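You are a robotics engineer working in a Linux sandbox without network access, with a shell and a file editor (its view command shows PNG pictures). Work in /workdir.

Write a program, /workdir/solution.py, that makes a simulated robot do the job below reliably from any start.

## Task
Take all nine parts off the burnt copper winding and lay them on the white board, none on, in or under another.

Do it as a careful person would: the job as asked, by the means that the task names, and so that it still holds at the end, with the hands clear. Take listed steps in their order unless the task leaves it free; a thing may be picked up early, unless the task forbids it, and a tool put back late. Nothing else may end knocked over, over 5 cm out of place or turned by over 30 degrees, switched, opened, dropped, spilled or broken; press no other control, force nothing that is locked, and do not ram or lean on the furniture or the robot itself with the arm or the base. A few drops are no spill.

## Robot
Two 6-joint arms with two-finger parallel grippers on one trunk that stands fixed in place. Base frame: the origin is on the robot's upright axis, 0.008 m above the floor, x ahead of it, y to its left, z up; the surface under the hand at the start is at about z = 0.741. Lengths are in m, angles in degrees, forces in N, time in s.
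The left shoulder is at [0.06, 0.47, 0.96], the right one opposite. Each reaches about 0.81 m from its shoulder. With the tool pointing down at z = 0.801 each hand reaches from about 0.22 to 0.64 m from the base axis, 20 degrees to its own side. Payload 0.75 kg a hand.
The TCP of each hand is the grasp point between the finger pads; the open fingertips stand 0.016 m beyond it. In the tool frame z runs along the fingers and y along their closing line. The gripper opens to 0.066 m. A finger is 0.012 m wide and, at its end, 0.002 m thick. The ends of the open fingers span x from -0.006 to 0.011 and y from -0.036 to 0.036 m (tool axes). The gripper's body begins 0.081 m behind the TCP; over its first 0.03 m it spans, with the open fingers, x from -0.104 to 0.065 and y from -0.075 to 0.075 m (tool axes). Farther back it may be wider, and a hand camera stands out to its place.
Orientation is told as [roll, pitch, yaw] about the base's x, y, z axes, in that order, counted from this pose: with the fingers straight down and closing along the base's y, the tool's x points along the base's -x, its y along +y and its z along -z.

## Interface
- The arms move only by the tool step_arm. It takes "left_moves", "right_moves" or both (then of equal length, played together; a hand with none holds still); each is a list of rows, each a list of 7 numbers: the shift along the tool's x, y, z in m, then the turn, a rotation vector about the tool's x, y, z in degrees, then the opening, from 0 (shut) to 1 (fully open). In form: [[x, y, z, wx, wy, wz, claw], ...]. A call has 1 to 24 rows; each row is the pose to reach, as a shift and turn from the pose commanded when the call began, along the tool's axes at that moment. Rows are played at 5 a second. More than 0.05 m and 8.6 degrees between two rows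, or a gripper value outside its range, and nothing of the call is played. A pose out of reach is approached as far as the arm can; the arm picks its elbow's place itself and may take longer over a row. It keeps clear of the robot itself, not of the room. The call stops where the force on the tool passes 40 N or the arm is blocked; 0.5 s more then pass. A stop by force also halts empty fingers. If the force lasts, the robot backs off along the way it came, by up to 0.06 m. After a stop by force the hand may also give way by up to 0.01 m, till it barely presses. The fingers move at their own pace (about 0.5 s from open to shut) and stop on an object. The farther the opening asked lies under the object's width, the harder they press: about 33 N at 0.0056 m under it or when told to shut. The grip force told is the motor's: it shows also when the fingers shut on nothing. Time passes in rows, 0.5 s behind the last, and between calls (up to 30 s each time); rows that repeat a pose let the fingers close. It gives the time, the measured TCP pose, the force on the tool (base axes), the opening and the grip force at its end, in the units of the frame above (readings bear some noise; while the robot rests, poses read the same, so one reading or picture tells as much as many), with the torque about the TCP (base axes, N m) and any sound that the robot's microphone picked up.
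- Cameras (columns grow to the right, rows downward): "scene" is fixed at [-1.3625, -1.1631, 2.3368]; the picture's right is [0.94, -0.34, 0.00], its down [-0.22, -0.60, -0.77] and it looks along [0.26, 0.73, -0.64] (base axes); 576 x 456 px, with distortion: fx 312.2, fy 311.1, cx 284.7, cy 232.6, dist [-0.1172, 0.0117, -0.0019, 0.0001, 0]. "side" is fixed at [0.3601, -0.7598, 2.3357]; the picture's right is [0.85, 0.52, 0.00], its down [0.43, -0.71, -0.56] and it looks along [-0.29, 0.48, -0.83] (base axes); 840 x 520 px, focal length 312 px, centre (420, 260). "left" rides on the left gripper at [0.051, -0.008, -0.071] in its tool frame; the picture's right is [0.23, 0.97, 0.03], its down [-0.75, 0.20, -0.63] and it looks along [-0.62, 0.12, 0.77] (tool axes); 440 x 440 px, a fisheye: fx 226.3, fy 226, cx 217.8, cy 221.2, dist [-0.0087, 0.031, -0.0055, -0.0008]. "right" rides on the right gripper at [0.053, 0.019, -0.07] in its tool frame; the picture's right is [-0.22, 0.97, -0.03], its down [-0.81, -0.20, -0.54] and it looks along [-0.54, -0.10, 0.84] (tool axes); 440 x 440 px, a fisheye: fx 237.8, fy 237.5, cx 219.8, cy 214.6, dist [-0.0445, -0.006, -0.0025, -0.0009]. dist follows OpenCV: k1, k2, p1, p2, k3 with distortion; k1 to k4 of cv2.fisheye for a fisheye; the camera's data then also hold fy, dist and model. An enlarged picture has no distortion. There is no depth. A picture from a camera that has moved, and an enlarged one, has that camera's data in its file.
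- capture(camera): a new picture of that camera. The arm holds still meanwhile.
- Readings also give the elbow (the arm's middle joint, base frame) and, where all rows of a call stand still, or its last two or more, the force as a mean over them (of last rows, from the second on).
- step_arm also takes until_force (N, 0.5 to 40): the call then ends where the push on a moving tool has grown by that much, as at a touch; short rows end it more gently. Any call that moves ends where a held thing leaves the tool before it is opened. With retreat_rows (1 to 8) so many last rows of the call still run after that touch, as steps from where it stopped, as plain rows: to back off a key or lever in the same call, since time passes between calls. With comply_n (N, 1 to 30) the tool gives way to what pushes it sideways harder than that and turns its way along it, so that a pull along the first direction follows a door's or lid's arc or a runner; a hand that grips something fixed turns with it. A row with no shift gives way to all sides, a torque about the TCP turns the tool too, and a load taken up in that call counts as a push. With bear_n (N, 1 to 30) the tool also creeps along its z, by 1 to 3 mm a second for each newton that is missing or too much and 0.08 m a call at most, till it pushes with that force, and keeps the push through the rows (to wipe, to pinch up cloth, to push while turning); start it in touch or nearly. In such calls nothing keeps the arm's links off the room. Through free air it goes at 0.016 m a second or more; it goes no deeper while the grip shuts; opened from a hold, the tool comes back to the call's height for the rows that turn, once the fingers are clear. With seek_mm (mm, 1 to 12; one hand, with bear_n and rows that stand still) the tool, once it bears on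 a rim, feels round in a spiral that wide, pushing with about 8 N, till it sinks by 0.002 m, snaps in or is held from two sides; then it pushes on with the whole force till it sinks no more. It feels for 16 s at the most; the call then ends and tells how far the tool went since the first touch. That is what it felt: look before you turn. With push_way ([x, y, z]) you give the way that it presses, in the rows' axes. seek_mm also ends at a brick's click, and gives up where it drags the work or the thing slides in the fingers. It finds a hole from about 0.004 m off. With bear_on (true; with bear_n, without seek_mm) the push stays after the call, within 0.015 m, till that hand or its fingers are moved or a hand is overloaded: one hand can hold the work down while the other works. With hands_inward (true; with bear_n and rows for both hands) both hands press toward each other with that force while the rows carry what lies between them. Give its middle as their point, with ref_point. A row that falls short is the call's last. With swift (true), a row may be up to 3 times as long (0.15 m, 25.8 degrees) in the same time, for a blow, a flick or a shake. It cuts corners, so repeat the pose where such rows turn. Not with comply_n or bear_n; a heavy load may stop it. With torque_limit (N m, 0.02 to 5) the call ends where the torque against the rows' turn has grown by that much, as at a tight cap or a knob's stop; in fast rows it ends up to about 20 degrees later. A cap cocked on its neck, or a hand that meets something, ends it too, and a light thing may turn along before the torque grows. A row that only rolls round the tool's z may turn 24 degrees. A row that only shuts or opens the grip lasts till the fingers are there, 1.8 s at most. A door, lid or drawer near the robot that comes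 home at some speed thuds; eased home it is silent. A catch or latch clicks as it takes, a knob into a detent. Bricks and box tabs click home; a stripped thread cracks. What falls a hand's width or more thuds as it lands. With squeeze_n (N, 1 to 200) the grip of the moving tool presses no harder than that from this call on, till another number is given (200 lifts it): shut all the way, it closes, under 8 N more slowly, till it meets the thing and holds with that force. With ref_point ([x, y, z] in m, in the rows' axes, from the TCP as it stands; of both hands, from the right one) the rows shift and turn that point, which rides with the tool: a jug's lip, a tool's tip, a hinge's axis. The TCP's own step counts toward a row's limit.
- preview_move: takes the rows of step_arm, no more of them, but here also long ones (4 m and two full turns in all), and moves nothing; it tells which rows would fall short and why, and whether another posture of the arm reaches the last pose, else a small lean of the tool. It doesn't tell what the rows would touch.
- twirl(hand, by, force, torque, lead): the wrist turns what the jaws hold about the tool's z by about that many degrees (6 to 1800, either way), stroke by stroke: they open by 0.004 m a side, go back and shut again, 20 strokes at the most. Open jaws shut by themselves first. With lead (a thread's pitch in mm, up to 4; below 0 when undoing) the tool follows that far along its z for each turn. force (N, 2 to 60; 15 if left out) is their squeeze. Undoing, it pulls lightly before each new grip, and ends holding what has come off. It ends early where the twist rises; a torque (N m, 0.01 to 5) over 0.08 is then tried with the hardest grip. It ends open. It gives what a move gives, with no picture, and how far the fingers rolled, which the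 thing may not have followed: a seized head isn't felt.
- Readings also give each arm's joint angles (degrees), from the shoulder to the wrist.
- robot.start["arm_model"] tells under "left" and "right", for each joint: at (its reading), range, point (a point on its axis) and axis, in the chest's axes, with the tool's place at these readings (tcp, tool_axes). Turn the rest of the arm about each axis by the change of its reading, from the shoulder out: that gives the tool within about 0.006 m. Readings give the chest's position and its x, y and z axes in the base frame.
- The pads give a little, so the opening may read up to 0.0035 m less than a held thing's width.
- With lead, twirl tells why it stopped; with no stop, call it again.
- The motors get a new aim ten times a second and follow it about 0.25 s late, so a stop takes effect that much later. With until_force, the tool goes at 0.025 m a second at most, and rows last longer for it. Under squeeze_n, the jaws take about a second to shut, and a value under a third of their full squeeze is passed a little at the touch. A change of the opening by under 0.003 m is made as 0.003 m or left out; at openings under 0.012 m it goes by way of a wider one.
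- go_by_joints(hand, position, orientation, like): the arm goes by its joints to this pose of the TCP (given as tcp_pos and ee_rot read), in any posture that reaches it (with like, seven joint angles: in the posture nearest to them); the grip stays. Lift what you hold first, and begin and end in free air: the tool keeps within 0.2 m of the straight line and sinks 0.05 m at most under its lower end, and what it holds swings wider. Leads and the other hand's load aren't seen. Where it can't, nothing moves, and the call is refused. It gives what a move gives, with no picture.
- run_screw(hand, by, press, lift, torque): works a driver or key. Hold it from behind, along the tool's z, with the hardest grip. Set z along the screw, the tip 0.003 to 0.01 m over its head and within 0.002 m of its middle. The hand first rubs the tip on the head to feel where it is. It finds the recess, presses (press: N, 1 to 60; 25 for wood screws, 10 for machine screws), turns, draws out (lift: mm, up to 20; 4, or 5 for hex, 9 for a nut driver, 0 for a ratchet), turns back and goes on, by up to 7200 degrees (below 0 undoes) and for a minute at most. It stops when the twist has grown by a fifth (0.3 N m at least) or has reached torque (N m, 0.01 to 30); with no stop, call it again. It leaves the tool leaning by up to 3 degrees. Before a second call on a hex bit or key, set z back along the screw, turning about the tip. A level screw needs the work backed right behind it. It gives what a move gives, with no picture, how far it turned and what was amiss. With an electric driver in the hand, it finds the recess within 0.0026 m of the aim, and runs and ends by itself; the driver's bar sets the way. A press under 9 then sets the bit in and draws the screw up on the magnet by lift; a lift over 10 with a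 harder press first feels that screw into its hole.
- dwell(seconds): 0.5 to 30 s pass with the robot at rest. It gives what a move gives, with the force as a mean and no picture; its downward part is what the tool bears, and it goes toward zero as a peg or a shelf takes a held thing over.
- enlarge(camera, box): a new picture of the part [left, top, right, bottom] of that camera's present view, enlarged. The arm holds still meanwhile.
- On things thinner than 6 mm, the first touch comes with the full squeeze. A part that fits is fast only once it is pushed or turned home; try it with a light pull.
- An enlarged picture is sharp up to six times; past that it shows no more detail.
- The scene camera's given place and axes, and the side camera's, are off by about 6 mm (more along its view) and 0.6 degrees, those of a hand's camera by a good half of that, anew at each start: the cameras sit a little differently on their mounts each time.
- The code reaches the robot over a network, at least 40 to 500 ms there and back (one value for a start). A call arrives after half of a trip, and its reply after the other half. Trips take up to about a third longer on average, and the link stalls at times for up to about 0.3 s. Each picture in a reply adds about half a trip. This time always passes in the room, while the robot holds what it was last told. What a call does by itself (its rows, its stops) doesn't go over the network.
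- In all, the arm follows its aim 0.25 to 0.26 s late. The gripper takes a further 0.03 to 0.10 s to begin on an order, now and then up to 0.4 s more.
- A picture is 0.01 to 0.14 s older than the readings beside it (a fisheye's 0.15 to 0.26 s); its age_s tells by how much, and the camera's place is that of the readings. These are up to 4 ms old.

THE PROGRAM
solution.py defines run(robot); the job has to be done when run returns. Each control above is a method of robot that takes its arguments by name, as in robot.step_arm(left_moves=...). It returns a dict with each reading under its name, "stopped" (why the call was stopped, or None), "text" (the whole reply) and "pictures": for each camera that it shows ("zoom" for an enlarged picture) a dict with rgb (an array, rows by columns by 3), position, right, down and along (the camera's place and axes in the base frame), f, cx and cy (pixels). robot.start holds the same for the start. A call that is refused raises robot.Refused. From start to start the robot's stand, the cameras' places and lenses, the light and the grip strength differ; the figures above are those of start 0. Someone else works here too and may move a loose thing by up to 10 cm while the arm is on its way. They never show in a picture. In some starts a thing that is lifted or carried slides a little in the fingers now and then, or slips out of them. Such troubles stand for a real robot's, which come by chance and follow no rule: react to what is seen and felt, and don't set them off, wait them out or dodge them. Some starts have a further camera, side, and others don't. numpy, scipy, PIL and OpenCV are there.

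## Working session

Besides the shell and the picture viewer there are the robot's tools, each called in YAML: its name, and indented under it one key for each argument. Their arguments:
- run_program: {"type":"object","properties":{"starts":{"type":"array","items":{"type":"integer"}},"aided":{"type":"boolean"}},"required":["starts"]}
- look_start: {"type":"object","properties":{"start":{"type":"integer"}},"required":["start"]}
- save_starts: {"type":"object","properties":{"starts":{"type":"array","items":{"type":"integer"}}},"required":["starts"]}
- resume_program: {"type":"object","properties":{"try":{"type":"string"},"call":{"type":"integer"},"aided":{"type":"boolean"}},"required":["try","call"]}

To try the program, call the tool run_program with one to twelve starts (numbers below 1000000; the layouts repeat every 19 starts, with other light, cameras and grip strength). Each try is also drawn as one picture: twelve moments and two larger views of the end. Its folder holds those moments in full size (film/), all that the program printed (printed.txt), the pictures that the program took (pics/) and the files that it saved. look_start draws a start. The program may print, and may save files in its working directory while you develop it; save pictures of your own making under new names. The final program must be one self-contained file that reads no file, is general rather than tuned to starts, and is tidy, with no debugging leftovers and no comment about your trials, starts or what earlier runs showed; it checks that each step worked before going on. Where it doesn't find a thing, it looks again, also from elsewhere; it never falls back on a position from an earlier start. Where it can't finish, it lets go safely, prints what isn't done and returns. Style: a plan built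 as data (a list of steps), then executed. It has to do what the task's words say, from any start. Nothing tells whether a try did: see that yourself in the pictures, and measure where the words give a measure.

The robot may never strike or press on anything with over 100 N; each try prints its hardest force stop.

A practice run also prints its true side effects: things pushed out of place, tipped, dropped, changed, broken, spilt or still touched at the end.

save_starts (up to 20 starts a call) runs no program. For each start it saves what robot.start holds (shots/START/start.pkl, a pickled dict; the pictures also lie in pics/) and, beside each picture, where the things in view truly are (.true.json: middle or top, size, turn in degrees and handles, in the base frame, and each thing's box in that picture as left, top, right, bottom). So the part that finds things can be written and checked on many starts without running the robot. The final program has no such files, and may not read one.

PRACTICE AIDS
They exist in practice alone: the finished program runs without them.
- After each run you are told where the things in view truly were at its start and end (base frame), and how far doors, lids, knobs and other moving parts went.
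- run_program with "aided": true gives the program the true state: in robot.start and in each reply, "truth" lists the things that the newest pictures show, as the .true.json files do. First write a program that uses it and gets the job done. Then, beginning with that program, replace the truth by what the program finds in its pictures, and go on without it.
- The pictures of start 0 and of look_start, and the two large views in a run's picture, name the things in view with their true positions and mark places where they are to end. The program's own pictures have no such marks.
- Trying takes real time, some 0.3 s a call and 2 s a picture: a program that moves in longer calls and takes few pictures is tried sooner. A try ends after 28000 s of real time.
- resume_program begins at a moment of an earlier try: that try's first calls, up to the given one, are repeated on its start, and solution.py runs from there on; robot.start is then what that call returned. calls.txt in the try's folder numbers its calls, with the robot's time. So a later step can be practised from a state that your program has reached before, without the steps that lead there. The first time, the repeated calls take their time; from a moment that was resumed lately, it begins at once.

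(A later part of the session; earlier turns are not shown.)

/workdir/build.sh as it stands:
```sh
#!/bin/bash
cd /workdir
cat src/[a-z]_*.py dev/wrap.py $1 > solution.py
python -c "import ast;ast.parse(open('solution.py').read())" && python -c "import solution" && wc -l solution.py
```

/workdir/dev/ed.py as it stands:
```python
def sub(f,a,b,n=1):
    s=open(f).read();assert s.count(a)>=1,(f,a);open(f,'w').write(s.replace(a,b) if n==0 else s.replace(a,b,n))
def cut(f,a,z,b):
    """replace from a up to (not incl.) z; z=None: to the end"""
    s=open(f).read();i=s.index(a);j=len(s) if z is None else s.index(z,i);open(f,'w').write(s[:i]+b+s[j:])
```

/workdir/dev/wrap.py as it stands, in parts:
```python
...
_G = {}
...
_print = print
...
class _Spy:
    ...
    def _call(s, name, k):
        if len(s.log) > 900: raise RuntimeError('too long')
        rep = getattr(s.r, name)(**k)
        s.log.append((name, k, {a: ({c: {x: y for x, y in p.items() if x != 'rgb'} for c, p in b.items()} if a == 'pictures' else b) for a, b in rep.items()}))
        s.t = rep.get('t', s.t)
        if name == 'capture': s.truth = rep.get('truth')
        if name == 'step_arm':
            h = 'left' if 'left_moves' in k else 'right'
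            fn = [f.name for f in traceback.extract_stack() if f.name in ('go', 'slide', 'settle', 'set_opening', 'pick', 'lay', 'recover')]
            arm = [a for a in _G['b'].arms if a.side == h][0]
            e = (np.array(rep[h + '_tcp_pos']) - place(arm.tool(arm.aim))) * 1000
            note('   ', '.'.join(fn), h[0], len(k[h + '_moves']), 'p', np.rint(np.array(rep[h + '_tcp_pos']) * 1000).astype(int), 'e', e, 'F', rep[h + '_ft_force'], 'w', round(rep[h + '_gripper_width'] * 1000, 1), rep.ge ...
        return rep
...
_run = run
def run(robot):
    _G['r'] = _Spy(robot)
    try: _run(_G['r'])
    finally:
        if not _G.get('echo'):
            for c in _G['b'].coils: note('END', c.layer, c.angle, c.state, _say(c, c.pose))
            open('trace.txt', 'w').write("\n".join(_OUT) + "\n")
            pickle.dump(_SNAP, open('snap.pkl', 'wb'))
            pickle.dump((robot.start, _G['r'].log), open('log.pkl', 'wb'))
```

```bash
cd /workdir && sleep 25; sed 's/(p[^)]*) |//g; s/ top[0-9.]*//g' tmp/t5.txt; sed -i 's/len(s.log) > 900/len(s.log) > 650/' dev/wrap.py; python - <<'E'
import sys;sys.path.insert(0,'dev')
from ed import *
sub('dev/wrap.py',"    try: _run(_G['r'])\n","    try: _run(_G['r'])\n    except RuntimeError as e: _print(e)\n")
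E
./build.sh
```

```text
start 6
u270 r grip46 cost0.6 roll0 lean41 f1.0 |  u210 r grip45 cost0.6 roll0 lean41 f1.0 |  u150 l grip30 cost1.7 roll12 lean41 f1.0 |  u90 l grip23 cost2.6 roll12 lean48 f1.0 |  l60 l grip31 cost1.9 roll0 lean36 f-1.0 |  l300 l grip30 cost2.1 roll0 lean35 f-1.0 |  l120 l grip15 cost2.7 roll12 lean35 f-1.0 |  l180 l grip15 cost3.3 roll12 lean35 f-1.0 |  l240 l grip20 cost5.4 roll28 lean39 f-1.0 | 
start 12
u270 r grip53 cost0.6 roll0 lean33 f1.0 |  u210 r grip53 cost0.6 roll0 lean33 f1.0 |  u150 r grip58 cost1.0 roll0 lean39 f-1.0 |  u90 r grip46 cost1.0 roll0 lean35 f-1.0 |  l60 l grip37 cost3.6 roll12 lean39 f-1.0 |  l300 r grip25 cost2.0 roll28 lean40 f1.0 |  l120 l grip18 cost2.8 roll12 lean35 f-1.0 |  l180 r grip25 cost2.7 roll44 lean25 f1.0 |  l240 r grip8 cost2.7 roll44 lean27 f-1.0 | 
start 5
u270 l grip30 cost1.2 roll12 lean39 f1.0 |  u210 l grip38 cost1.1 roll0 lean41 f-1.0 |  u150 l grip15 cost1.8 roll28 lean39 f1.0 |  u90 l grip38 cost1.1 roll0 lean41 f-1.0 |  l60 l grip15 cost1.9 roll12 lean33 f-1.0 |  l300 l grip15 cost1.9 roll12 lean33 f-1.0 |  l120 l grip15 cost1.9 roll12 lean33 f-1.0 |  l180 l grip15 cost3.1 roll28 lean19 f-1.0 |  l240 l grip8 cost3.4 roll44 lean12 f-1.0 | 
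start 10
u270 l grip45 cost1.1 roll0 lean33 f-1.0 |  u210 l grip38 cost1.1 roll0 lean41 f-1.0 |  u150 l grip31 cost1.3 roll12 lean40 f1.0 |  u90 l grip38 cost1.1 roll0 lean41 f-1.0 |  l60 l grip15 cost1.9 roll12 lean33 f-1.0 |  l300 l grip15 cost1.9 roll12 lean33 f-1.0 |  l120 l grip15 cost1.9 roll12 lean33 f-1.0 |  l180 l grip15 cost1.9 roll12 lean33 f-1.0 |  l240 l grip8 cost2.3 roll28 lean26 f-1.0 | 1679 solution.py
```

run_program:
  starts: [2,6,7,8,9,10,11,13,14,15]
  aided: true

```text
start 2: the program ran to its end; ended at 762 s after 390 calls; force stops 0; side effects: none; picture: runs/008_start2/film.png
truly, at the start (base frame, m): white board top [0.439, -0.179, 0.75], turned -84.0 degrees; lower burnt coil middle [0.414, 0.234, 0.837], turned 66.0 degrees; lower burnt coil middle [0.342, 0.226, 0.837], turned 126.0 degrees; lower burnt coil middle [0.312, 0.16, 0.837], turned -174.0 degrees; lower burnt coil middle [0.354, 0.101, 0.837], turned -114.0 degrees; lower burnt coil middle [0.427, 0.108, 0.837], turned -54.0 degrees; upper burnt coil middle [0.378, 0.23, 0.849], turned 96.0 degrees; upper burnt coil middle [0.327, 0.193, 0.849], turned 156.0 degrees; upper burnt coil middle [0.333, 0.13, 0.849], turned -144.0 degrees; upper burnt coil middle [0.391, 0.104, 0.849], turned -84.0 degrees; red plug middle [0.274, 0.404, 0.747], turned -175.0 degrees; black plug middle [0.314, 0.408, 0.747], turned -175.0 degrees; green plug middle [0.234, 0.4, 0.747], turned -175.0 degrees; yellow plug middle [0.353, 0.412, 0.747], turned -175.0 degrees; blue plug middle [0.194, 0.396, 0.747], turned -175.0 degrees
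truly, at the end (base frame, m): white board top [0.439, -0.179, 0.75], turned -84.0 degrees; lower burnt coil middle [0.572, -0.124, 0.755], turned 8.0 degrees; lower burnt coil middle [0.45, -0.137, 0.755], turned 6.0 degrees; lower burnt coil middle [0.54, -0.033, 0.755], turned 7.0 degrees; lower burnt coil middle [0.3, -0.099, 0.755], turned 95.0 degrees; lower burnt coil middle [0.32, -0.307, 0.755], turned -86.0 degrees; upper burnt coil middle [0.428, -0.224, 0.757], turned 6.0 degrees; upper burnt coil middle [0.431, -0.312, 0.757], turned 4.0 degrees; upper burnt coil middle [0.566, -0.212, 0.757], turned 5.0 degrees; upper burnt coil middle [0.574, -0.3, 0.757], turned 10.0 degrees
[762 #390] All nine coils lie apart on the board.

start 6: the program ran to its end; ended at 821 s after 427 calls; force stops 0; side effects: none; picture: runs/008_start6/film.png
truly, at the start (base frame, m): white board top [0.52, -0.239, 0.745], turned -87.0 degrees; lower burnt coil middle [0.519, 0.18, 0.84], turned 63.0 degrees; lower burnt coil middle [0.44, 0.176, 0.84], turned 123.0 degrees; lower burnt coil middle [0.404, 0.105, 0.84], turned -177.0 degrees; lower burnt coil middle [0.447, 0.039, 0.84], turned -117.0 degrees; lower burnt coil middle [0.526, 0.043, 0.84], turned -57.0 degrees; upper burnt coil middle [0.479, 0.178, 0.854], turned 93.0 degrees; upper burnt coil middle [0.422, 0.14, 0.854], turned 153.0 degrees; upper burnt coil middle [0.425, 0.072, 0.854], turned -147.0 degrees; upper burnt coil middle [0.486, 0.04, 0.854], turned -87.0 degrees; red plug middle [0.385, 0.351, 0.742], turned -178.0 degrees; green plug middle [0.345, 0.349, 0.742], turned -178.0 degrees; black plug middle [0.424, 0.353, 0.742], turned -178.0 degrees; blue plug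 middle [0.305, 0.347, 0.742], turned -178.0 degrees; yellow plug middle [0.464, 0.355, 0.742], turned -178.0 degrees
truly, at the end (base frame, m): white board top [0.52, -0.239, 0.745], turned -87.0 degrees; lower burnt coil middle [0.667, -0.27, 0.773], turned 1.0 degrees; lower burnt coil middle [0.478, -0.189, 0.751], turned 3.0 degrees; lower burnt coil middle [0.366, -0.177, 0.75], turned 92.0 degrees; lower burnt coil middle [0.601, -0.101, 0.763], turned -178.0 degrees; lower burnt coil middle [0.374, -0.367, 0.751], turned -87.0 degrees; upper burnt coil middle [0.484, -0.284, 0.753], turned 3.0 degrees; upper burnt coil middle [0.652, -0.366, 0.753], turned 5.0 degrees; upper burnt coil middle [0.502, -0.374, 0.753], turned -176.0 degrees; upper burnt coil middle [0.615, -0.185, 0.753], turned 3.0 degrees; green plug middle [0.345, 0.349, 0.742], turned -178.0 degrees; red plug middle [0.385, 0.351, 0.742], turned -178.0 degrees
[821 #427] All nine coils lie apart on the board.

start 7: the program ran to its end; ended at 782 s after 408 calls; force stops 0; side effects: none; picture: runs/008_start7/film.png
truly, at the start (base frame, m): white board top [0.446, -0.218, 0.757], turned -93.0 degrees; lower burnt coil middle [0.487, 0.193, 0.843], turned 57.0 degrees; lower burnt coil middle [0.415, 0.198, 0.843], turned 117.0 degrees; lower burnt coil middle [0.375, 0.137, 0.843], turned 177.0 degrees; lower burnt coil middle [0.407, 0.073, 0.843], turned -123.0 degrees; lower burnt coil middle [0.479, 0.068, 0.843], turned -63.0 degrees; upper burnt coil middle [0.451, 0.195, 0.856], turned 87.0 degrees; upper burnt coil middle [0.395, 0.168, 0.856], turned 147.0 degrees; upper burnt coil middle [0.391, 0.105, 0.856], turned -153.0 degrees; upper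 burnt coil middle [0.443, 0.071, 0.856], turned -93.0 degrees; green plug middle [0.336, 0.387, 0.754], turned 176.0 degrees; blue plug middle [0.296, 0.39, 0.754], turned 176.0 degrees; red plug middle [0.376, 0.385, 0.754], turned 176.0 degrees; black plug middle [0.416, 0.382, 0.754], turned 176.0 degrees; yellow plug middle [0.456, 0.38, 0.754], turned 176.0 degrees
truly, at the end (base frame, m): white board top [0.446, -0.218, 0.757], turned -93.0 degrees; lower burnt coil middle [0.434, -0.261, 0.762], turned -5.0 degrees; lower burnt coil middle [0.434, -0.172, 0.762], turned 178.0 degrees; lower burnt coil middle [0.592, -0.111, 0.762], turned -3.0 degrees; lower burnt coil middle [0.316, -0.156, 0.762], turned 87.0 degrees; lower burnt coil middle [0.307, -0.327, 0.762], turned -93.0 degrees; upper burnt coil middle [0.568, -0.189, 0.765], turned -4.0 degrees; upper burnt coil middle [0.422, -0.35, 0.765], turned 178.0 degrees; upper burnt coil middle [0.563, -0.274, 0.765], turned -3.0 degrees; upper burnt coil middle [0.566, -0.361, 0.762], turned -3.0 degrees
[782 #408] All nine coils lie apart on the board.

start 8: the program ran to its end; ended at 726 s after 396 calls; force stops 0; side effects: none; picture: runs/008_start8/film.png
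truly, at the start (base frame, m): white board top [0.419, -0.069, 0.741], turned -86.0 degrees; lower burnt coil middle [0.406, 0.344, 0.827], turned 64.0 degrees; lower burnt coil middle [0.333, 0.339, 0.827], turned 124.0 degrees; lower burnt coil middle [0.301, 0.274, 0.827], turned -176.0 degrees; lower burnt coil middle [0.342, 0.214, 0.827], turned -116.0 degrees; lower burnt coil middle [0.414, 0.219, 0.827], turned -56.0 degrees; upper burnt coil middle [0.369, 0.342, 0.84], turned 94.0 degrees; upper burnt coil middle [0.317, 0.307, 0.84], turned 154.0 degrees; upper burnt coil middle [0.322, 0.244, 0.84], turned -146.0 degrees; upper burnt coil middle [0.378, 0.216, 0.84], turned -86.0 degrees; wing nut middle [0.309, -0.608, 0.893], turned -86.0 degrees; pump inlet cover middle [0.314, -0.678, 0.897], turned -86.0 degrees; yellow plug middle [0.35, 0.525, 0.738], turned -176.0 degrees; leaflet middle [0.604, -0.687, 0.864], turned -86.0 degrees; black plug middle [0.31, 0.522, 0.738], turned -176.0 degrees; red plug middle [0.27, 0.519, 0.738], turned -176.0 degrees
truly, at the end (base frame, m): white board top [0.419, -0.069, 0.741], turned -86.0 degrees; lower burnt coil middle [0.3, -0.193, 0.746], turned -85.0 degrees; lower burnt coil middle [0.43, -0.029, 0.746], turned -176.0 degrees; lower burnt coil middle [0.554, 0.068, 0.746], turned -173.0 degrees; lower burnt coil middle [0.283, 0.012, 0.746], turned 94.0 degrees; lower burnt coil middle [0.544, -0.017, 0.746], turned -179.0 degrees; upper burnt coil middle [0.401, -0.115, 0.746], turned -176.0 degrees; upper burnt coil middle [0.413, -0.202, 0.746], turned 5.0 degrees; upper burnt coil middle [0.544, -0.103, 0.746], turned -175.0 degrees; upper burnt coil middle [0.548, -0.192, 0.748], turned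 7.0 degrees
[726 #396] All nine coils lie apart on the board.

start 9: the program ran to its end; ended at 993 s after 563 calls; force stops 21, the hardest at 46 N; side effects: none; picture: runs/008_start9/film.png
truly, at the start (base frame, m): white board top [0.436, -0.095, 0.742], turned -89.0 degrees; lower burnt coil middle [0.441, 0.318, 0.828], turned 61.0 degrees; lower burnt coil middle [0.369, 0.316, 0.828], turned 121.0 degrees; lower burnt coil middle [0.334, 0.252, 0.828], turned -179.0 degrees; lower burnt coil middle [0.372, 0.19, 0.828], turned -119.0 degrees; lower burnt coil middle [0.445, 0.192, 0.828], turned -59.0 degrees; upper burnt coil middle [0.405, 0.317, 0.841], turned 91.0 degrees; upper burnt coil middle [0.352, 0.284, 0.841], turned 151.0 degrees; upper burnt coil middle [0.353, 0.221, 0.841], turned -149.0 degrees; upper burnt coil middle [0.408, 0.191, 0.841], turned -89.0 degrees; black plug middle [0.355, 0.5, 0.739], turned -179.0 degrees; red plug middle [0.315, 0.499, 0.739], turned -179.0 degrees; yellow plug middle [0.395, 0.501, 0.739], turned -179.0 degrees; green plug middle [0.275, 0.498, 0.739], turned -179.0 degrees; blue plug middle [0.235, 0.497, 0.739], turned -179.0 degrees
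truly, at the end (base frame, m): white board top [0.436, -0.095, 0.742], turned -89.0 degrees; lower burnt coil middle [0.575, -0.053, 0.747], turned 2.0 degrees; lower burnt coil middle [0.452, -0.05, 0.747], turned -178.0 degrees; lower burnt coil middle [0.319, -0.028, 0.747], turned 91.0 degrees; lower burnt coil middle [0.564, 0.038, 0.747], turned -162.0 degrees; lower burnt coil middle [0.281, -0.216, 0.747], turned -88.0 degrees; upper burnt coil middle [0.418, -0.147, 0.747], turned 2.0 degrees; upper burnt coil middle [0.558, -0.14, 0.749], turned -1.0 degrees; upper burnt coil middle [0.397, -0.229, 0.747], turned 2.0 degrees; upper burnt coil middle [0.536, -0.225, 0.747], turned -178.0 degrees; red plug middle [0.315, 0.499, 0.739], turned -179.0 degrees; black plug middle [0.355, 0.5, 0.739], turned -179.0 degrees; green plug middle [0.275, 0.498, 0.739], turned -179.0 degrees; yellow plug middle [0.395, 0.501, 0.739], turned -179.0 degrees; blue plug middle [0.235, 0.497, 0.739], turned -179.0 degrees
[603 #325] Could not take off the lower coil from 120 degrees.
[648 #360] Could not tidy the board.
[694 #395] Could not take off the lower coil from 180 degrees.
[740 #430] Could not tidy the board.
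[993 #563] All nine coils lie apart on the board.

start 10: the program ran to its end; ended at 764 s after 380 calls; force stops 0; side effects: none; picture: runs/008_start10/film.png
truly, at the start (base frame, m): white board top [0.405, -0.159, 0.749], turned -91.0 degrees; lower burnt coil middle [0.428, 0.25, 0.831], turned 59.0 degrees; lower burnt coil middle [0.359, 0.252, 0.831], turned 119.0 degrees; lower burnt coil middle [0.324, 0.193, 0.831], turned 179.0 degrees; lower burnt coil middle [0.357, 0.133, 0.831], turned -121.0 degrees; lower burnt coil middle [0.425, 0.131, 0.831], turned -61.0 degrees; upper burnt coil middle [0.394, 0.251, 0.843], turned 89.0 degrees; upper burnt coil middle [0.341, 0.222, 0.843], turned 149.0 degrees; upper burnt coil middle [0.34, 0.163, 0.843], turned -151.0 degrees; upper burnt coil middle [0.391, 0.132, 0.843], turned -91.0 degrees; yellow plug middle [0.392, 0.438, 0.746], turned 178.0 degrees; black plug middle [0.352, 0.439, 0.746], turned 178.0 degrees; red plug middle [0.312, 0.44, 0.746], turned 178.0 degrees; green plug middle [0.272, 0.441, 0.746], turned 178.0 degrees; blue plug middle [0.232, 0.442, 0.746], turned 178.0 degrees
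truly, at the end (base frame, m): white board top [0.405, -0.159, 0.749], turned -91.0 degrees; lower burnt coil middle [0.406, -0.219, 0.754], turned -2.0 degrees; lower burnt coil middle [0.421, -0.131, 0.754], turned 176.0 degrees; lower burnt coil middle [0.292, -0.199, 0.754], turned 177.0 degrees; lower burnt coil middle [0.302, -0.063, 0.754], turned 89.0 degrees; lower burnt coil middle [0.271, -0.287, 0.754], turned 179.0 degrees; upper burnt coil middle [0.543, -0.14, 0.754], turned 178.0 degrees; upper burnt coil middle [0.528, -0.221, 0.756], turned -2.0 degrees; upper burnt coil middle [0.398, -0.298, 0.754], turned 179.0 degrees; upper burnt coil middle [0.538, -0.303, 0.754], turned -1.0 degrees
[763 #380] All nine coils lie apart on the board.

start 11: the program ran to its end; ended at 839 s after 404 calls; force stops 0; side effects: none; picture: runs/008_start11/film.png
truly, at the start (base frame, m): white board top [0.434, -0.184, 0.758], turned -92.0 degrees; lower burnt coil middle [0.463, 0.23, 0.848], turned 58.0 degrees; lower burnt coil middle [0.388, 0.232, 0.848], turned 118.0 degrees; lower burnt coil middle [0.349, 0.169, 0.848], turned 178.0 degrees; lower burnt coil middle [0.384, 0.103, 0.848], turned -122.0 degrees; lower burnt coil middle [0.459, 0.1, 0.848], turned -62.0 degrees; upper burnt coil middle [0.426, 0.231, 0.861], turned 88.0 degrees; upper burnt coil middle [0.368, 0.201, 0.861], turned 148.0 degrees; upper burnt coil middle [0.367, 0.136, 0.861], turned -152.0 degrees; upper burnt coil middle [0.422, 0.101, 0.861], turned -92.0 degrees; green plug middle [0.305, 0.417, 0.755], turned 178.0 degrees; red plug middle [0.345, 0.416, 0.755], turned 178.0 degrees; blue plug middle [0.265, 0.418, 0.755], turned 178.0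 degrees; black plug middle [0.385, 0.415, 0.755], turned 178.0 degrees; yellow plug middle [0.425, 0.414, 0.755], turned 178.0 degrees
truly, at the end (base frame, m): white board top [0.434, -0.184, 0.758], turned -92.0 degrees; lower burnt coil middle [0.426, -0.228, 0.763], turned -4.0 degrees; lower burnt coil middle [0.432, -0.131, 0.763], turned -1.0 degrees; lower burnt coil middle [0.576, -0.055, 0.763], turned 2.0 degrees; lower burnt coil middle [0.307, -0.128, 0.763], turned 88.0 degrees; lower burnt coil middle [0.296, -0.299, 0.763], turned -93.0 degrees; upper burnt coil middle [0.562, -0.144, 0.766], turned -2.0 degrees; upper burnt coil middle [0.418, -0.318, 0.766], turned 179.0 degrees; upper burnt coil middle [0.559, -0.232, 0.766], turned -3.0 degrees; upper burnt coil middle [0.562, -0.317, 0.763], turned -1.0 degrees; wing nut middle [0.271, -0.713, 0.904], turned -92.0 degrees
[839 #404] All nine coils lie apart on the board.

start 13: the program ran to its end; ended at 736 s after 395 calls; force stops 0; side effects: none; picture: runs/008_start13/film.png
truly, at the start (base frame, m): white board top [0.413, -0.244, 0.746], turned -92.0 degrees; lower burnt coil middle [0.446, 0.172, 0.839], turned 58.0 degrees; lower burnt coil middle [0.369, 0.175, 0.839], turned 118.0 degrees; lower burnt coil middle [0.328, 0.109, 0.839], turned 178.0 degrees; lower burnt coil middle [0.364, 0.041, 0.839], turned -122.0 degrees; lower burnt coil middle [0.441, 0.038, 0.839], turned -62.0 degrees; upper burnt coil middle [0.407, 0.173, 0.852], turned 88.0 degrees; upper burnt coil middle [0.348, 0.142, 0.852], turned 148.0 degrees; upper burnt coil middle [0.346, 0.075, 0.852], turned -152.0 degrees; upper burnt coil middle [0.403, 0.04, 0.852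], turned -92.0 degrees; black plug middle [0.367, 0.355, 0.743], turned 178.0 degrees; red plug middle [0.327, 0.356, 0.743], turned 178.0 degrees; yellow plug middle [0.407, 0.354, 0.743], turned 178.0 degrees; green plug middle [0.287, 0.358, 0.743], turned 178.0 degrees; blue plug middle [0.247, 0.359, 0.743], turned 178.0 degrees
truly, at the end (base frame, m): white board top [0.413, -0.244, 0.746], turned -92.0 degrees; lower burnt coil middle [0.404, -0.287, 0.751], turned -2.0 degrees; lower burnt coil middle [0.403, -0.19, 0.751], turned -2.0 degrees; lower burnt coil middle [0.559, -0.117, 0.751], turned -2.0 degrees; lower burnt coil middle [0.285, -0.17, 0.751], turned 87.0 degrees; lower burnt coil middle [0.269, -0.353, 0.751], turned 88.0 degrees; upper burnt coil middle [0.538, -0.204, 0.754], turned 2.0 degrees; upper burnt coil middle [0.396, -0.375, 0.754], turned 179.0 degrees; upper burnt coil middle [0.535, -0.291, 0.754], turned -2.0 degrees; upper burnt coil middle [0.533, -0.38, 0.754], turned -1.0 degrees
[736 #395] All nine coils lie apart on the board.

start 14: the program ran to its end; ended at 774 s after 392 calls; force stops 0; side effects: none; picture: runs/008_start14/film.png
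truly, at the start (base frame, m): white board top [0.456, -0.213, 0.756], turned -89.0 degrees; lower burnt coil middle [0.469, 0.206, 0.851], turned 61.0 degrees; lower burnt coil middle [0.39, 0.205, 0.851], turned 121.0 degrees; lower burnt coil middle [0.352, 0.136, 0.851], turned -179.0 degrees; lower burnt coil middle [0.392, 0.068, 0.851], turned -119.0 degrees; lower burnt coil middle [0.471, 0.069, 0.851], turned -59.0 degrees; upper burnt coil middle [0.43, 0.206, 0.865], turned 91.0 degrees; upper burnt coil middle [0.371, 0.17, 0.865], turned 151.0 degrees; upper burnt coil middle [0.372, 0.102, 0.865], turned -149.0 degrees; upper burnt coil middle [0.432, 0.069, 0.865], turned -89.0 degrees; red plug middle [0.341, 0.383, 0.753], turned -179.0 degrees; green plug middle [0.301, 0.382, 0.753], turned -179.0 degrees; black plug middle [0.381, 0.383, 0.753], turned -179.0 degrees; blue plug middle [0.261, 0.381, 0.753], turned -179.0 degrees; yellow plug middle [0.421, 0.384, 0.753], turned -179.0 degrees
truly, at the end (base frame, m): white board top [0.456, -0.213, 0.756], turned -89.0 degrees; lower burnt coil middle [0.59, -0.161, 0.762], turned 1.0 degrees; lower burnt coil middle [0.305, -0.243, 0.762], turned -89.0 degrees; lower burnt coil middle [0.334, -0.13, 0.762], turned 0.0 degrees; lower burnt coil middle [0.458, -0.081, 0.774], turned 0.0 degrees; lower burnt coil middle [0.464, -0.168, 0.762], turned 1.0 degrees; upper burnt coil middle [0.426, -0.255, 0.764], turned 0.0 degrees; upper burnt coil middle [0.419, -0.345, 0.764], turned -179.0 degrees; upper burnt coil middle [0.578, -0.254, 0.764], turned 5.0 degrees; upper burnt coil middle [0.566, -0.344, 0.762], turned 1.0 degrees; red plug middle [0.341, 0.383, 0.753], turned -179.0 degrees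; green plug middle [0.301, 0.382, 0.753], turned -179.0 degrees; black plug middle [0.381, 0.383, 0.753], turned -179.0 degrees; blue plug middle [0.261, 0.381, 0.753], turned -179.0 degrees; yellow plug middle [0.421, 0.384, 0.753], turned -179.0 degrees; wing nut middle [0.318, -0.748, 0.902], turned -89.0 degrees
[774 #392] All nine coils lie apart on the board.

start 15: the program ran to its end; ended at 766 s after 395 calls; force stops 0; side effects: none; picture: runs/008_start15/film.png
truly, at the start (base frame, m): white board top [0.424, -0.19, 0.748], turned -94.0 degrees; lower burnt coil middle [0.472, 0.222, 0.836], turned 56.0 degrees; lower burnt coil middle [0.399, 0.227, 0.836], turned 116.0 degrees; lower burnt coil middle [0.358, 0.167, 0.836], turned 176.0 degrees; lower burnt coil middle [0.389, 0.1, 0.836], turned -124.0 degrees; lower burnt coil middle [0.463, 0.095, 0.836], turned -64.0 degrees; upper burnt coil middle [0.436, 0.224, 0.849], turned 86.0 degrees; upper burnt coil middle [0.378, 0.197, 0.849], turned 146.0 degrees; upper burnt coil middle [0.374, 0.134, 0.849], turned -154.0 degrees; upper burnt coil middle [0.426, 0.098, 0.849], turned -94.0 degrees; green plug middle [0.324, 0.417, 0.745], turned 175.0 degrees; red plug middle [0.364, 0.414, 0.745], turned 175.0 degrees; blue plug middle [0.285, 0.42, 0.745], turned 175.0 degrees; black plug middle [0.404, 0.411, 0.745], turned 175.0 degrees; yellow plug middle [0.444, 0.408, 0.745], turned 175.0 degrees
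truly, at the end (base frame, m): white board top [0.424, -0.19, 0.748], turned -94.0 degrees; lower burnt coil middle [0.409, -0.232, 0.753], turned -6.0 degrees; lower burnt coil middle [0.42, -0.146, 0.753], turned 176.0 degrees; lower burnt coil middle [0.567, -0.076, 0.753], turned 0.0 degrees; lower burnt coil middle [0.3, -0.092, 0.753], turned 85.0 degrees; lower burnt coil middle [0.281, -0.298, 0.753], turned -93.0 degrees; upper burnt coil middle [0.548, -0.158, 0.756], turned -5.0 degrees; upper burnt coil middle [0.398, -0.32, 0.756], turned 178.0 degrees; upper burnt coil middle [0.539, -0.244, 0.756], turned -4.0 degrees; upper burnt coil middle [0.538, -0.332, 0.753], turned -4.0 degrees
[765 #395] All nine coils lie apart on the board.
```

```bash
cd /workdir && ls && wc -l src/*.py && cat dev/tr.sh && dev/tr.sh 008 9 285 330 | cut -c1-220
```

```text
build.sh
dev
mont.py
pics
runs
shots
solution.py
src
start0
tmp
  106 src/a_geometry.py
  174 src/b_shapes.py
  141 src/c_arm.py
  307 src/d_vision.py
  110 src/e_find.py
   69 src/f_room.py
  205 src/g_coils.py
  199 src/h_plan.py
  284 src/i_steps.py
 1595 total
#!/bin/bash
# tr.sh run start from to [pattern]
grep -h "${5:-.}" /workdir/runs/$1_start$2/trace.txt | awk -F'#' -v a=$3 -v b=$4 '{split($2,x,"]"); if(x[1]>=a && x[1]<=b) print}' | sed 's/^\[ *[0-9.]* #//; s/  */ /g; s/\[ /[/g; s/score 0.00 //; s/While trying to //' | cut -c1-${W:-200}
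285] look left True {'stator': 121} play [0.3 -0.1 0.3 -0.3 -0.1 -0.3] 0.2s
286] pick.slide l 4 p [370 320 900] e [0.2 -2.5 6. ] F [0.4, -1.7, 5.1] w 30.4 
287] pick.settle l 1 p [370 322 895] e [0.2 0.2 0.2] F [0.2, -0.7, 3.6] w 30.4 
288] pick.slide l 5 p [367 328 871] e [0.5 0.2 0.8] F [0.9, -1.6, 6.0] w 30.4 
289] pick.set_opening l 2 p [367 328 871] e [0.3 0.4 0.4] F [0.4, -2.4, 8.2] w 8.3 
290] pick.slide l 16 p [367 328 955] e [0.1 0.3 -0.4] F [0.9, -0.7, -8.2] w 8.3 pop 
290] LAY cost 1.8 rows 10 lean 34 drop 16 [433.1 -1.4 749.9] face -1.0 [-64.8 58.7 70.9 48.5 38. 10.2]
291] lay.go l 20 p [392 2 836] e [1.9 2.1 -4. ] F [-6.4, 14.0, 2.6] w 7.5 
292] look left True {'board': 26} play [0.4 -0.7 0.2 0.3 -0.1 -0.1] 0.2s
293] lay.slide l 4 p [397 -9 830] e [6. -7.8 25.8] F [-1.7, 3.1, 20.8] w 7.0 
294] lay.settle l 1 p [391 -12 825] e [0.5 -11.2 20.5] F [-1.2, -1.3, 23.9] w 7.0 
295] lay.settle l 1 p [388 -7 812] e [-2.8 -6.2 7.9] F [0.4, -11.0, 28.5] w 3.4 
296] lay.slide l 6 p [388 -8 811] e [4.1 -7.9 45.4] F [-1.6, 2.1, 1.1] w 3.1 stopped in row 3 (left hand): the force on the tool passed its limit at 40 N (the readings are from after the stop); the co
296] PRINT take off the lower coil from 120 degrees: stopped in row 3 (left hand): the force on the tool passed its limit at 40 N (the readings are from after the stop); the commanded pose is now the 
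297] recover.slide l 6 p [362 3 852] e [0.5 2.1 -0.1] F [7.5, -14.8, -7.4] w 3.1 
297] LAY cost 1.8 rows 10 lean 34 drop 16 [432.9 -1.4 749.9] face -1.0 [-67. 64.4 58.8 44.7 52.2 1.5]
298] lay.go l 6 p [392 -8 846] e [0.7 1. 3.6] F [-7.6, 17.9, 1.2] w 3.1 
299] look left True {'stator': 1, 'board': 25} play [-0.3 -0.5 0.3 0.3 -0.2 0.3] 0.2s
300] lay.slide l 4 p [394 -8 814] e [1.9 0.5 6.7] F [-3.3, 4.1, 7.2] w 3.1 
301] lay.settle l 1 p [393 -10 813] e [1.2 -1. 6.5] F [-1.9, 2.8, 10.6] w 3.1 
302] lay.settle l 1 p [393 -10 813] e [1.5 -1. 6.5] F [-1.9, 4.1, 16.4] w 3.1 
303] lay.slide l 6 p [395 -18 814] e [10.3 -8.6 45.9] F [1.6, -6.6, 1.7] w 3.1 stopped in row 6 (left hand): the force on the tool passed its limit at 40 N (the readings are from after the stop); the 
303] PRINT take off the lower coil from 120 degrees: stopped in row 6 (left hand): the force on the tool passed its limit at 40 N (the readings are from after the stop); the commanded pose is now the 
304] recover.slide l 6 p [364 -14 853] e [-1.5 3.1 -1.3] F [7.6, -18.0, -6.1] w 3.1 
304] LAY cost 1.8 rows 10 lean 34 drop 16 [433. -1.5 749.6] face -1.0 [-64.8 58.8 70.7 48.6 38.2 10.1]
305] lay.go l 5 p [390 3 839] e [-0.7 2.7 -2. ] F [7.8, -18.2, -7.2] w 3.1 
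306] look left True {'board': 26} play [-0.2 -0.1 0.1 0. -0.1 -0.3] 0.2s
307] lay.slide l 4 p [392 1 811] e [1.1 1.2 7.2] F [-0.4, -0.2, 8.7] w 3.1 
308] lay.settle l 1 p [392 -1 811] e [0.9 -1. 7. ] F [-5.6, 11.4, 13.7] w 3.1 
309] lay.settle l 1 p [392 -2 811] e [1.1 -1.4 6.8] F [-7.5, 13.7, 20.2] w 3.1 
310] lay.slide l 6 p [394 -7 811] e [10.6 -8.1 46. ] F [1.0, -1.6, 2.3] w 3.1 stopped in row 5 (left hand): the force on the tool passed its limit at 40 N (the readings are from after the stop); the c
310] PRINT take off the lower coil from 120 degrees: stopped in row 5 (left hand): the force on the tool passed its limit at 40 N (the readings are from after the stop); the commanded pose is now the 
311] recover.slide l 6 p [367 3 849] e [-0.3 2. -2.7] F [8.2, -14.4, -7.8] w 3.1 
311] LAY cost 1.8 rows 10 lean 34 drop 16 [432.8 -1.5 749.7] face -1.0 [-64.8 58.8 70.7 48.6 38.2 10.2]
312] lay.go l 4 p [391 1 844] e [0.4 1. 3.1] F [-7.2, 14.6, 1.4] w 3.1 
313] look left True {'board': 26} play [-0. -0.2 0.1 0.1 -0.2 -0.1] 0.2s
314] lay.slide l 4 p [393 1 812] e [1.9 1.4 7.1] F [-0.3, -1.2, 7.6] w 3.1 
315] lay.settle l 1 p [393 -2 811] e [1.8 -1.5 6.4] F [-7.6, 16.4, 12.2] w 3.1 
316] lay.settle l 1 p [393 -2 811] e [2.1 -1.4 6.5] F [0.6, 3.5, 18.0] w 3.1 
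317] lay.slide l 6 p [394 -9 811] e [10.3 -10.2 46. ] F [-3.3, 2.4, 2.2] w 3.1 stopped in row 6 (left hand): the force on the tool passed its limit at 40 N (the readings are from after the stop); the 
317] PRINT take off the lower coil from 120 degrees: stopped in row 6 (left hand): the force on the tool passed its limit at 40 N (the readings are from after the stop); the commanded pose is now the 
318] recover.slide l 6 p [368 0 853] e [2. 1.3 0.6] F [7.6, -15.0, -7.4] w 3.1 
318] LAY cost 1.8 rows 10 lean 34 drop 16 [432.8 -1.7 749.6] face -1.0 [-64.8 58.8 70.6 48.6 38.3 10.2]
319] lay.go l 4 p [392 1 846] e [1.5 0.6 4.4] F [-7.3, 14.8, 2.1] w 3.1 
320] look left True {'board': 25} play [-0.1 -0.1 0.1 0. -0.1 -0.1] 0.2s
321] lay.slide l 4 p [394 1 811] e [3.1 1.3 7.2] F [-0.4, -1.4, 7.2] w 3.1 
322] lay.settle l 1 p [393 -1 811] e [2.3 -0.8 6.8] F [-0.3, 5.8, 12.2] w 3.1 
323] lay.settle l 1 p [393 -1 811] e [2.2 -1.3 6.6] F [3.8, -3.9, 19.2] w 3.1 
324] lay.slide l 6 p [394 -9 811] e [10.5 -10.2 46.2] F [-0.4, 0.0, 2.9] w 3.1 stopped in row 6 (left hand): the force on the tool passed its limit at 40 N (the readings are from after the stop); the 
324] PRINT take off the lower coil from 120 degrees: stopped in row 6 (left hand): the force on the tool passed its limit at 40 N (the readings are from after the stop); the commanded pose is now the 
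325] recover.slide l 6 p [367 1 852] e [0. 1.1 0.1] F [7.1, -14.1, -7.1] w 3.1 
325] PRINT Could not take off the lower coil from 120 degrees.
325] LAY cost 1.8 rows 10 lean 34 drop 16 [432.8 -1.7 749.7] face -1.0 [-64.7 58.8 70.6 48.6 38.3 10.2]
326] lay.go l 4 p [392 1 846] e [0.4 0.7 4.5] F [-8.3, 15.0, 1.8] w 3.1 
327] look left True {'board': 27} play [0.1 -0.4 0.2 0.2 -0.2 -0.2] 0.2s
328] lay.slide l 4 p [392 2 811] e [0.7 2.2 6.4] F [0.2, 1.0, 6.9] w 3.1 
329] lay.settle l 1 p [393 -2 811] e [1.9 -2. 6.6] F [-8.3, 15.2, 11.8] w 3.1 
330] lay.settle l 1 p [394 -3 811] e [2.6 -2.9 6.4] F [-5.5, 13.7, 13.1] w 3.1 
```

```bash
cd /workdir && cat src/i_steps.py
```

```text
# ---------------------------------------------------------------- moving and looking

KEPT_VIEWS = 12  # so many of the first pictures and of the latest ones stay in the calibration
# Where the left hand looks at first, and then if that was not enough; the right one mirrors it.
SEARCH_ROUNDS = [[(0.42, 0.25), (0.42, 0.12), (0.42, 0.0)], [(0.5, 0.16), (0.34, 0.16)], [(0.42, 0.42), (0.42, -0.1)]]


def go(bench, arm, joints):
    """Takes an arm to these joints, once the other one is out of the way."""
    for mover, goal in [(other, PARKED) for other in bench.arms if other is not arm] + [(arm, joints)]:
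        if np.abs(goal - mover.aim).max() > 0.01:
            mover.travel(route(bench, mover, goal), pace=0.7 if mover.hold else 1.0)


def slide(bench, arm, tools):
    arm.follow(bench.joints(arm, tools))


def photograph(arm):
    return View(arm, arm.robot.capture(camera=arm.side)["pictures"][arm.side])


def look(bench, arm):
    """Takes a picture, refines the calibration by it and checks the loose coils against it."""
    view = photograph(arm)
    view.mask_hand(bench.mount(arm, bench.state), 4)
    del bench.views[KEPT_VIEWS:-KEPT_VIEWS]
    view.aligned = bench.align([view], bench.found)
    view.copper = copper_depth(bench, view)
    if arm.hold:
        arm.hold.coil.last_pose = bench.tool(arm) @ inverse(arm.hold.grip)
    for coil in bench.coils:
        if coil.state == "lost":
            coil.views.append(view)
    track(bench, view)
    return view


def look_at(bench, target, distance, earlier, arm=None):
    """Looks at a point from a new side, with the nearer hand unless one is named or busy."""
    arm = arm or min(bench.arms, key=lambda arm: (not arm.hold, np.linalg.norm(target - arm.shoulder)))
    if not arm.hold:
        arm.opening = FULL_OPENING
    go(bench, arm, viewpoint(bench, arm, target, distance, earlier))
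    return look(bench, arm)


def seek(bench, coil):
    """Looks for a lost coil: where it was last thought to be, and in between over the board and the stator."""
    stator, board = place(bench.stator), place(bench.board)
    around = [(point, 0.28) for point in stator + polar(0.15, np.arange(0, 360, 90), -0.08)]
    elsewhere = dict(zip(range(3, 20, 2), [(board, 0.36), (stator, 0.2), *around, (board, 0.3)]))
    while coil.state == "lost" and len(coil.views) <= max(elsewhere) + 1:
        last = np.minimum(coil.points.mean(0), (np.inf, np.inf, stator[2]))
        look_at(bench, *elsewhere.get(len(coil.views), (last, 0.24)), coil.views)
        if len(coil.views) > 1:
            locate(bench, coil)


def seek_lost(bench):
    for coil in bench.coils:
        seek(bench, coil)


# ---------------------------------------------------------------- handling a coil

def grips_wire(arm, coil):
    return 2 * MM < arm.width < 3 * coil.radius


def moved_since(bench, view):
    return [coil for coil in bench.coils if coil.state == "lost" and coil.views == [view]]


def pick(bench, coil):
    """Grips a coil and lifts it clear; gives the arm that holds it."""
    coil.tries += 1
    arm, hold = plan_transfer(bench, coil)
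    arm.opening = GRIP_OPENING
    go(bench, arm, bench.joints(arm, coil.pose @ hold.grip @ shift(z=-STAND_OFF)))
    view = look(bench, arm)
    if coil.state == "lying":
        confirm(bench, coil, [view], 0.3)
    for other in moved_since(bench, view):
        raise Trouble(f"{other} is no longer where it was")

    tool = coil.pose @ hold.grip @ inverse(nudge(view.play))
    slide(bench, arm, tool @ shift(z=-MM * np.array([42, 33, 27, 25])))
    arm.settle(tolerance=2 * MM)
    coil.failed_grips.append((arm.side, hold.grip))
    height = lift_height(bench, coil)
    speeds = np.r_[np.full(11, 4), np.full(20, 10)] if coil.state == "seated" else np.r_[3, 6, np.full(25, 10)]
    rises = MM * np.cumsum(speeds)
    coil.lose()
    slide(bench, arm, tool @ shift(z=-MM * np.array([19, 12, 6, 2, 0])))
    arm.settle(tolerance=1.5 * MM)
    arm.set_opening(0)
    if not grips_wire(arm, coil):
        raise Trouble(f"the fingers shut to {arm.width / MM:.0f} mm, which is not the wire of {coil}")

    coil.state, arm.hold = "held", hold
    try:
        slide(bench, arm, shift(z=np.r_[rises[rises < height], height]) @ tool)
        if not grips_wire(arm, coil) or place(bench.tool(arm))[2] < place(tool)[2] + height - 0.018:
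            raise Trouble(f"{coil} has not come up with the hand")
    finally:
        coil.drawn |= place(bench.tool(arm))[2] > place(coil.seat @ hold.grip)[2] + 0.9 * LEG_DEPTH * bench.scale
    coil.failed_grips = []
    return arm


def lay(bench, arm):
    """Lays the held coil on a free place of the board and draws the hand back."""
    coil = arm.hold.coil
    for _ in range(3):
        laying = plan_laying(bench, arm, arm.hold, places(bench, coil, arm.hold.close))
        laying = laying or plan_laying(bench, arm, arm.hold, places(bench, coil, not arm.hold.close))
        if not laying:
            raise Trouble(f"no free place for {coil} is in reach")
        go(bench, arm, bench.joints(arm, laying.path[0]))
        view = look(bench, arm)
        if not moved_since(bench, view):
            break
        seek_lost(bench)
    else:
        raise Trouble("the coils on the board keep moving")
    if not grips_wire(arm, coil):
        raise Trouble(f"{coil} has slipped out of the fingers")

    correction = inverse(nudge(view.play))
    slide(bench, arm, laying.path[:4] @ correction)
    arm.settle(tolerance=2.5 * MM)
    slide(bench, arm, laying.path[4:] @ correction)
    let_go(bench, arm)
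    coil.last_pose = laying.pose
    slide(bench, arm, laying.retreat @ correction)


def let_go(bench, arm):
    """Opens the fingers; the coil counts as lost until it is seen again."""
    coil = arm.hold.coil
    coil.last_pose, arm.hold = bench.tool(arm) @ inverse(arm.hold.grip), None
    coil.lose()
    arm.set_opening(RELEASE_OPENING)


def move(bench, coil):
    """Brings a coil onto the board, or on it up to the others, and sees where it has come to lie."""
    lay(bench, pick(bench, coil))
    seek_lost(bench)


def catch_up(bench):
    """Finishes what a trouble has left open: a coil that is still held, or one that is lost."""
    for arm in bench.arms:
        if arm.hold:
            lay(bench, arm)
    seek_lost(bench)


def recover(bench):
    """After a trouble: notes a coil that has left the fingers, and draws the hands back into free air."""
    for arm in bench.arms:
        try:
            if arm.hold and not (grips_wire(arm, arm.hold.coil) and arm.hold.coil.drawn):
                let_go(bench, arm)
            if not arm.hold and arm.opening < RELEASE_OPENING:
                arm.set_opening(min(max(arm.width + 0.01, RELEASE_OPENING), FULL_OPENING))
            if travel_room(bench, arm, arm.read_joints) < 0.015:
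                arm.forget_command()
                tool, steps = bench.tool(arm), STAND_OFF * np.linspace(0.1, 1, 6)[:, None]
                ways = [frame(origin=steps * unit(share * Z - (1 - share) * tool[:3, 2])) @ tool for share in (0, 0.5, 1)]
                slide(bench, arm, max(ways, key=lambda way: travel_room(bench, arm, bench.joints(arm, way)).clip(None, 0).sum()))
        except Trouble as trouble:
            print(f"Drawing the {arm.side} hand back: {trouble}.")


# ---------------------------------------------------------------- the steps

def find_work(bench):
    """Looks over the bench with both hands until the stator and the board are recognised."""
    views = []
    for spots in SEARCH_ROUNDS:
        for arm, (x, y) in product(bench.arms, spots):
            target = np.array([x, y * np.sign(arm.shoulder[1]), bench.state[TABLE]])
            go(bench, arm, viewpoint(bench, arm, target, 0.44, views))
            views.append(photograph(arm))
        if recognise(bench, views):
            return
        bench.forget()
    raise Trouble("the stator and the board are not both to be seen")


def measure_work(bench, arm):
    """Views the stator and the board from several sides, which also calibrates this arm."""
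    sights = 2 * [(place(bench.stator), 0.22), ((place(bench.stator) + 2 * place(bench.board)) / 3, 0.3)]
    views = [look_at(bench, *sight, bench.views[-3:], arm) for sight in sights]
    if sum(view.aligned for view in views) < len(views) / 2:
        raise Trouble("the close pictures do not agree with the first ones")


def take_off(bench, coil):
    """Pulls a coil out of the stator and lays it on a roomy part of the board."""
    catch_up(bench)
    if coil.state == "seated":
        if any(other.state == "seated" and other.bridges(coil) for other in bench.coils):
            raise Trouble("an upper coil still lies across it")
        move(bench, coil)


def in_the_way(bench, coil):
    """Whether a lying coil takes up room that the next one needs, and has a better place to go to."""
    if coil.tries > 3 or all(other.drawn for other in bench.coils):
        return False
    return crowding(bench, coil.outline(coil.pose)) > np.min(places(bench, coil, True)[1], initial=np.inf) + 1.5


def tidy(bench):
    """Moves coils until all the loose ones lie well and leave room for the next."""
    catch_up(bench)
    for _ in range(4):
        amiss = [coil for coil in bench.coils if coil.loose and not lies_well(bench, coil)]
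        amiss = amiss or [coil for coil in bench.coils if coil.loose and in_the_way(bench, coil)]
        if not amiss:
            return
        move(bench, min(amiss, key=lambda coil: coil.tries - 2 * (coil.state == "astray")))
    raise Trouble("the coils do not yet lie well")


def check_board(bench):
    """Sees every coil on the board once more, and puts right what is amiss."""
    catch_up(bench)
    views = []
    for _ in range(3):
        views.append(look_at(bench, place(bench.board), 0.34, views))
    for coil in bench.coils:
        if coil.state == "lying":
            confirm(bench, coil, views, 0.6)
        elif coil.state != "seated":
            coil.lose()
    if not all(lies_well(bench, coil) for coil in bench.coils):
        for coil in bench.coils:
            take_off(bench, coil)
            tidy(bench)
        raise Trouble("not all coils lay well, so the board needs another look")


Step = namedtuple("Step", "aim action arguments tries vital", defaults=((), 5, False))


def make_plan(bench):
    plan = [Step("find the stator and the board", find_work, tries=2, vital=True)]
    plan += [Step(f"measure them with the {arm.side} hand", measure_work, (arm,), 2, True) for arm in bench.arms[::-1]]
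    for coil in bench.coils:
        plan += [Step(f"take off {coil}", take_off, (coil,)), Step("tidy the board", tidy)]
    plan.append(Step("check the board", check_board, tries=6))
    return plan


def carry_out(bench, step):
    for _ in range(step.tries):
        try:
            step.action(bench, *step.arguments)
            return True
        except Trouble as trouble:
            print(f"While trying to {step.aim}: {trouble}.")
            recover(bench)
    return False


def run(robot):
    bench = Bench(robot)
    for step in make_plan(bench):
        if not carry_out(bench, step):
            print(f"Could not {step.aim}.")
            if step.vital:
                break
    undone = [coil for coil in bench.coils if not lies_well(bench, coil)]
    for coil in undone:
        print(f"Not done: {coil} does not lie free on the board (it is {coil.state}).")
    if not undone:
        print("All nine coils lie apart on the board.")
```

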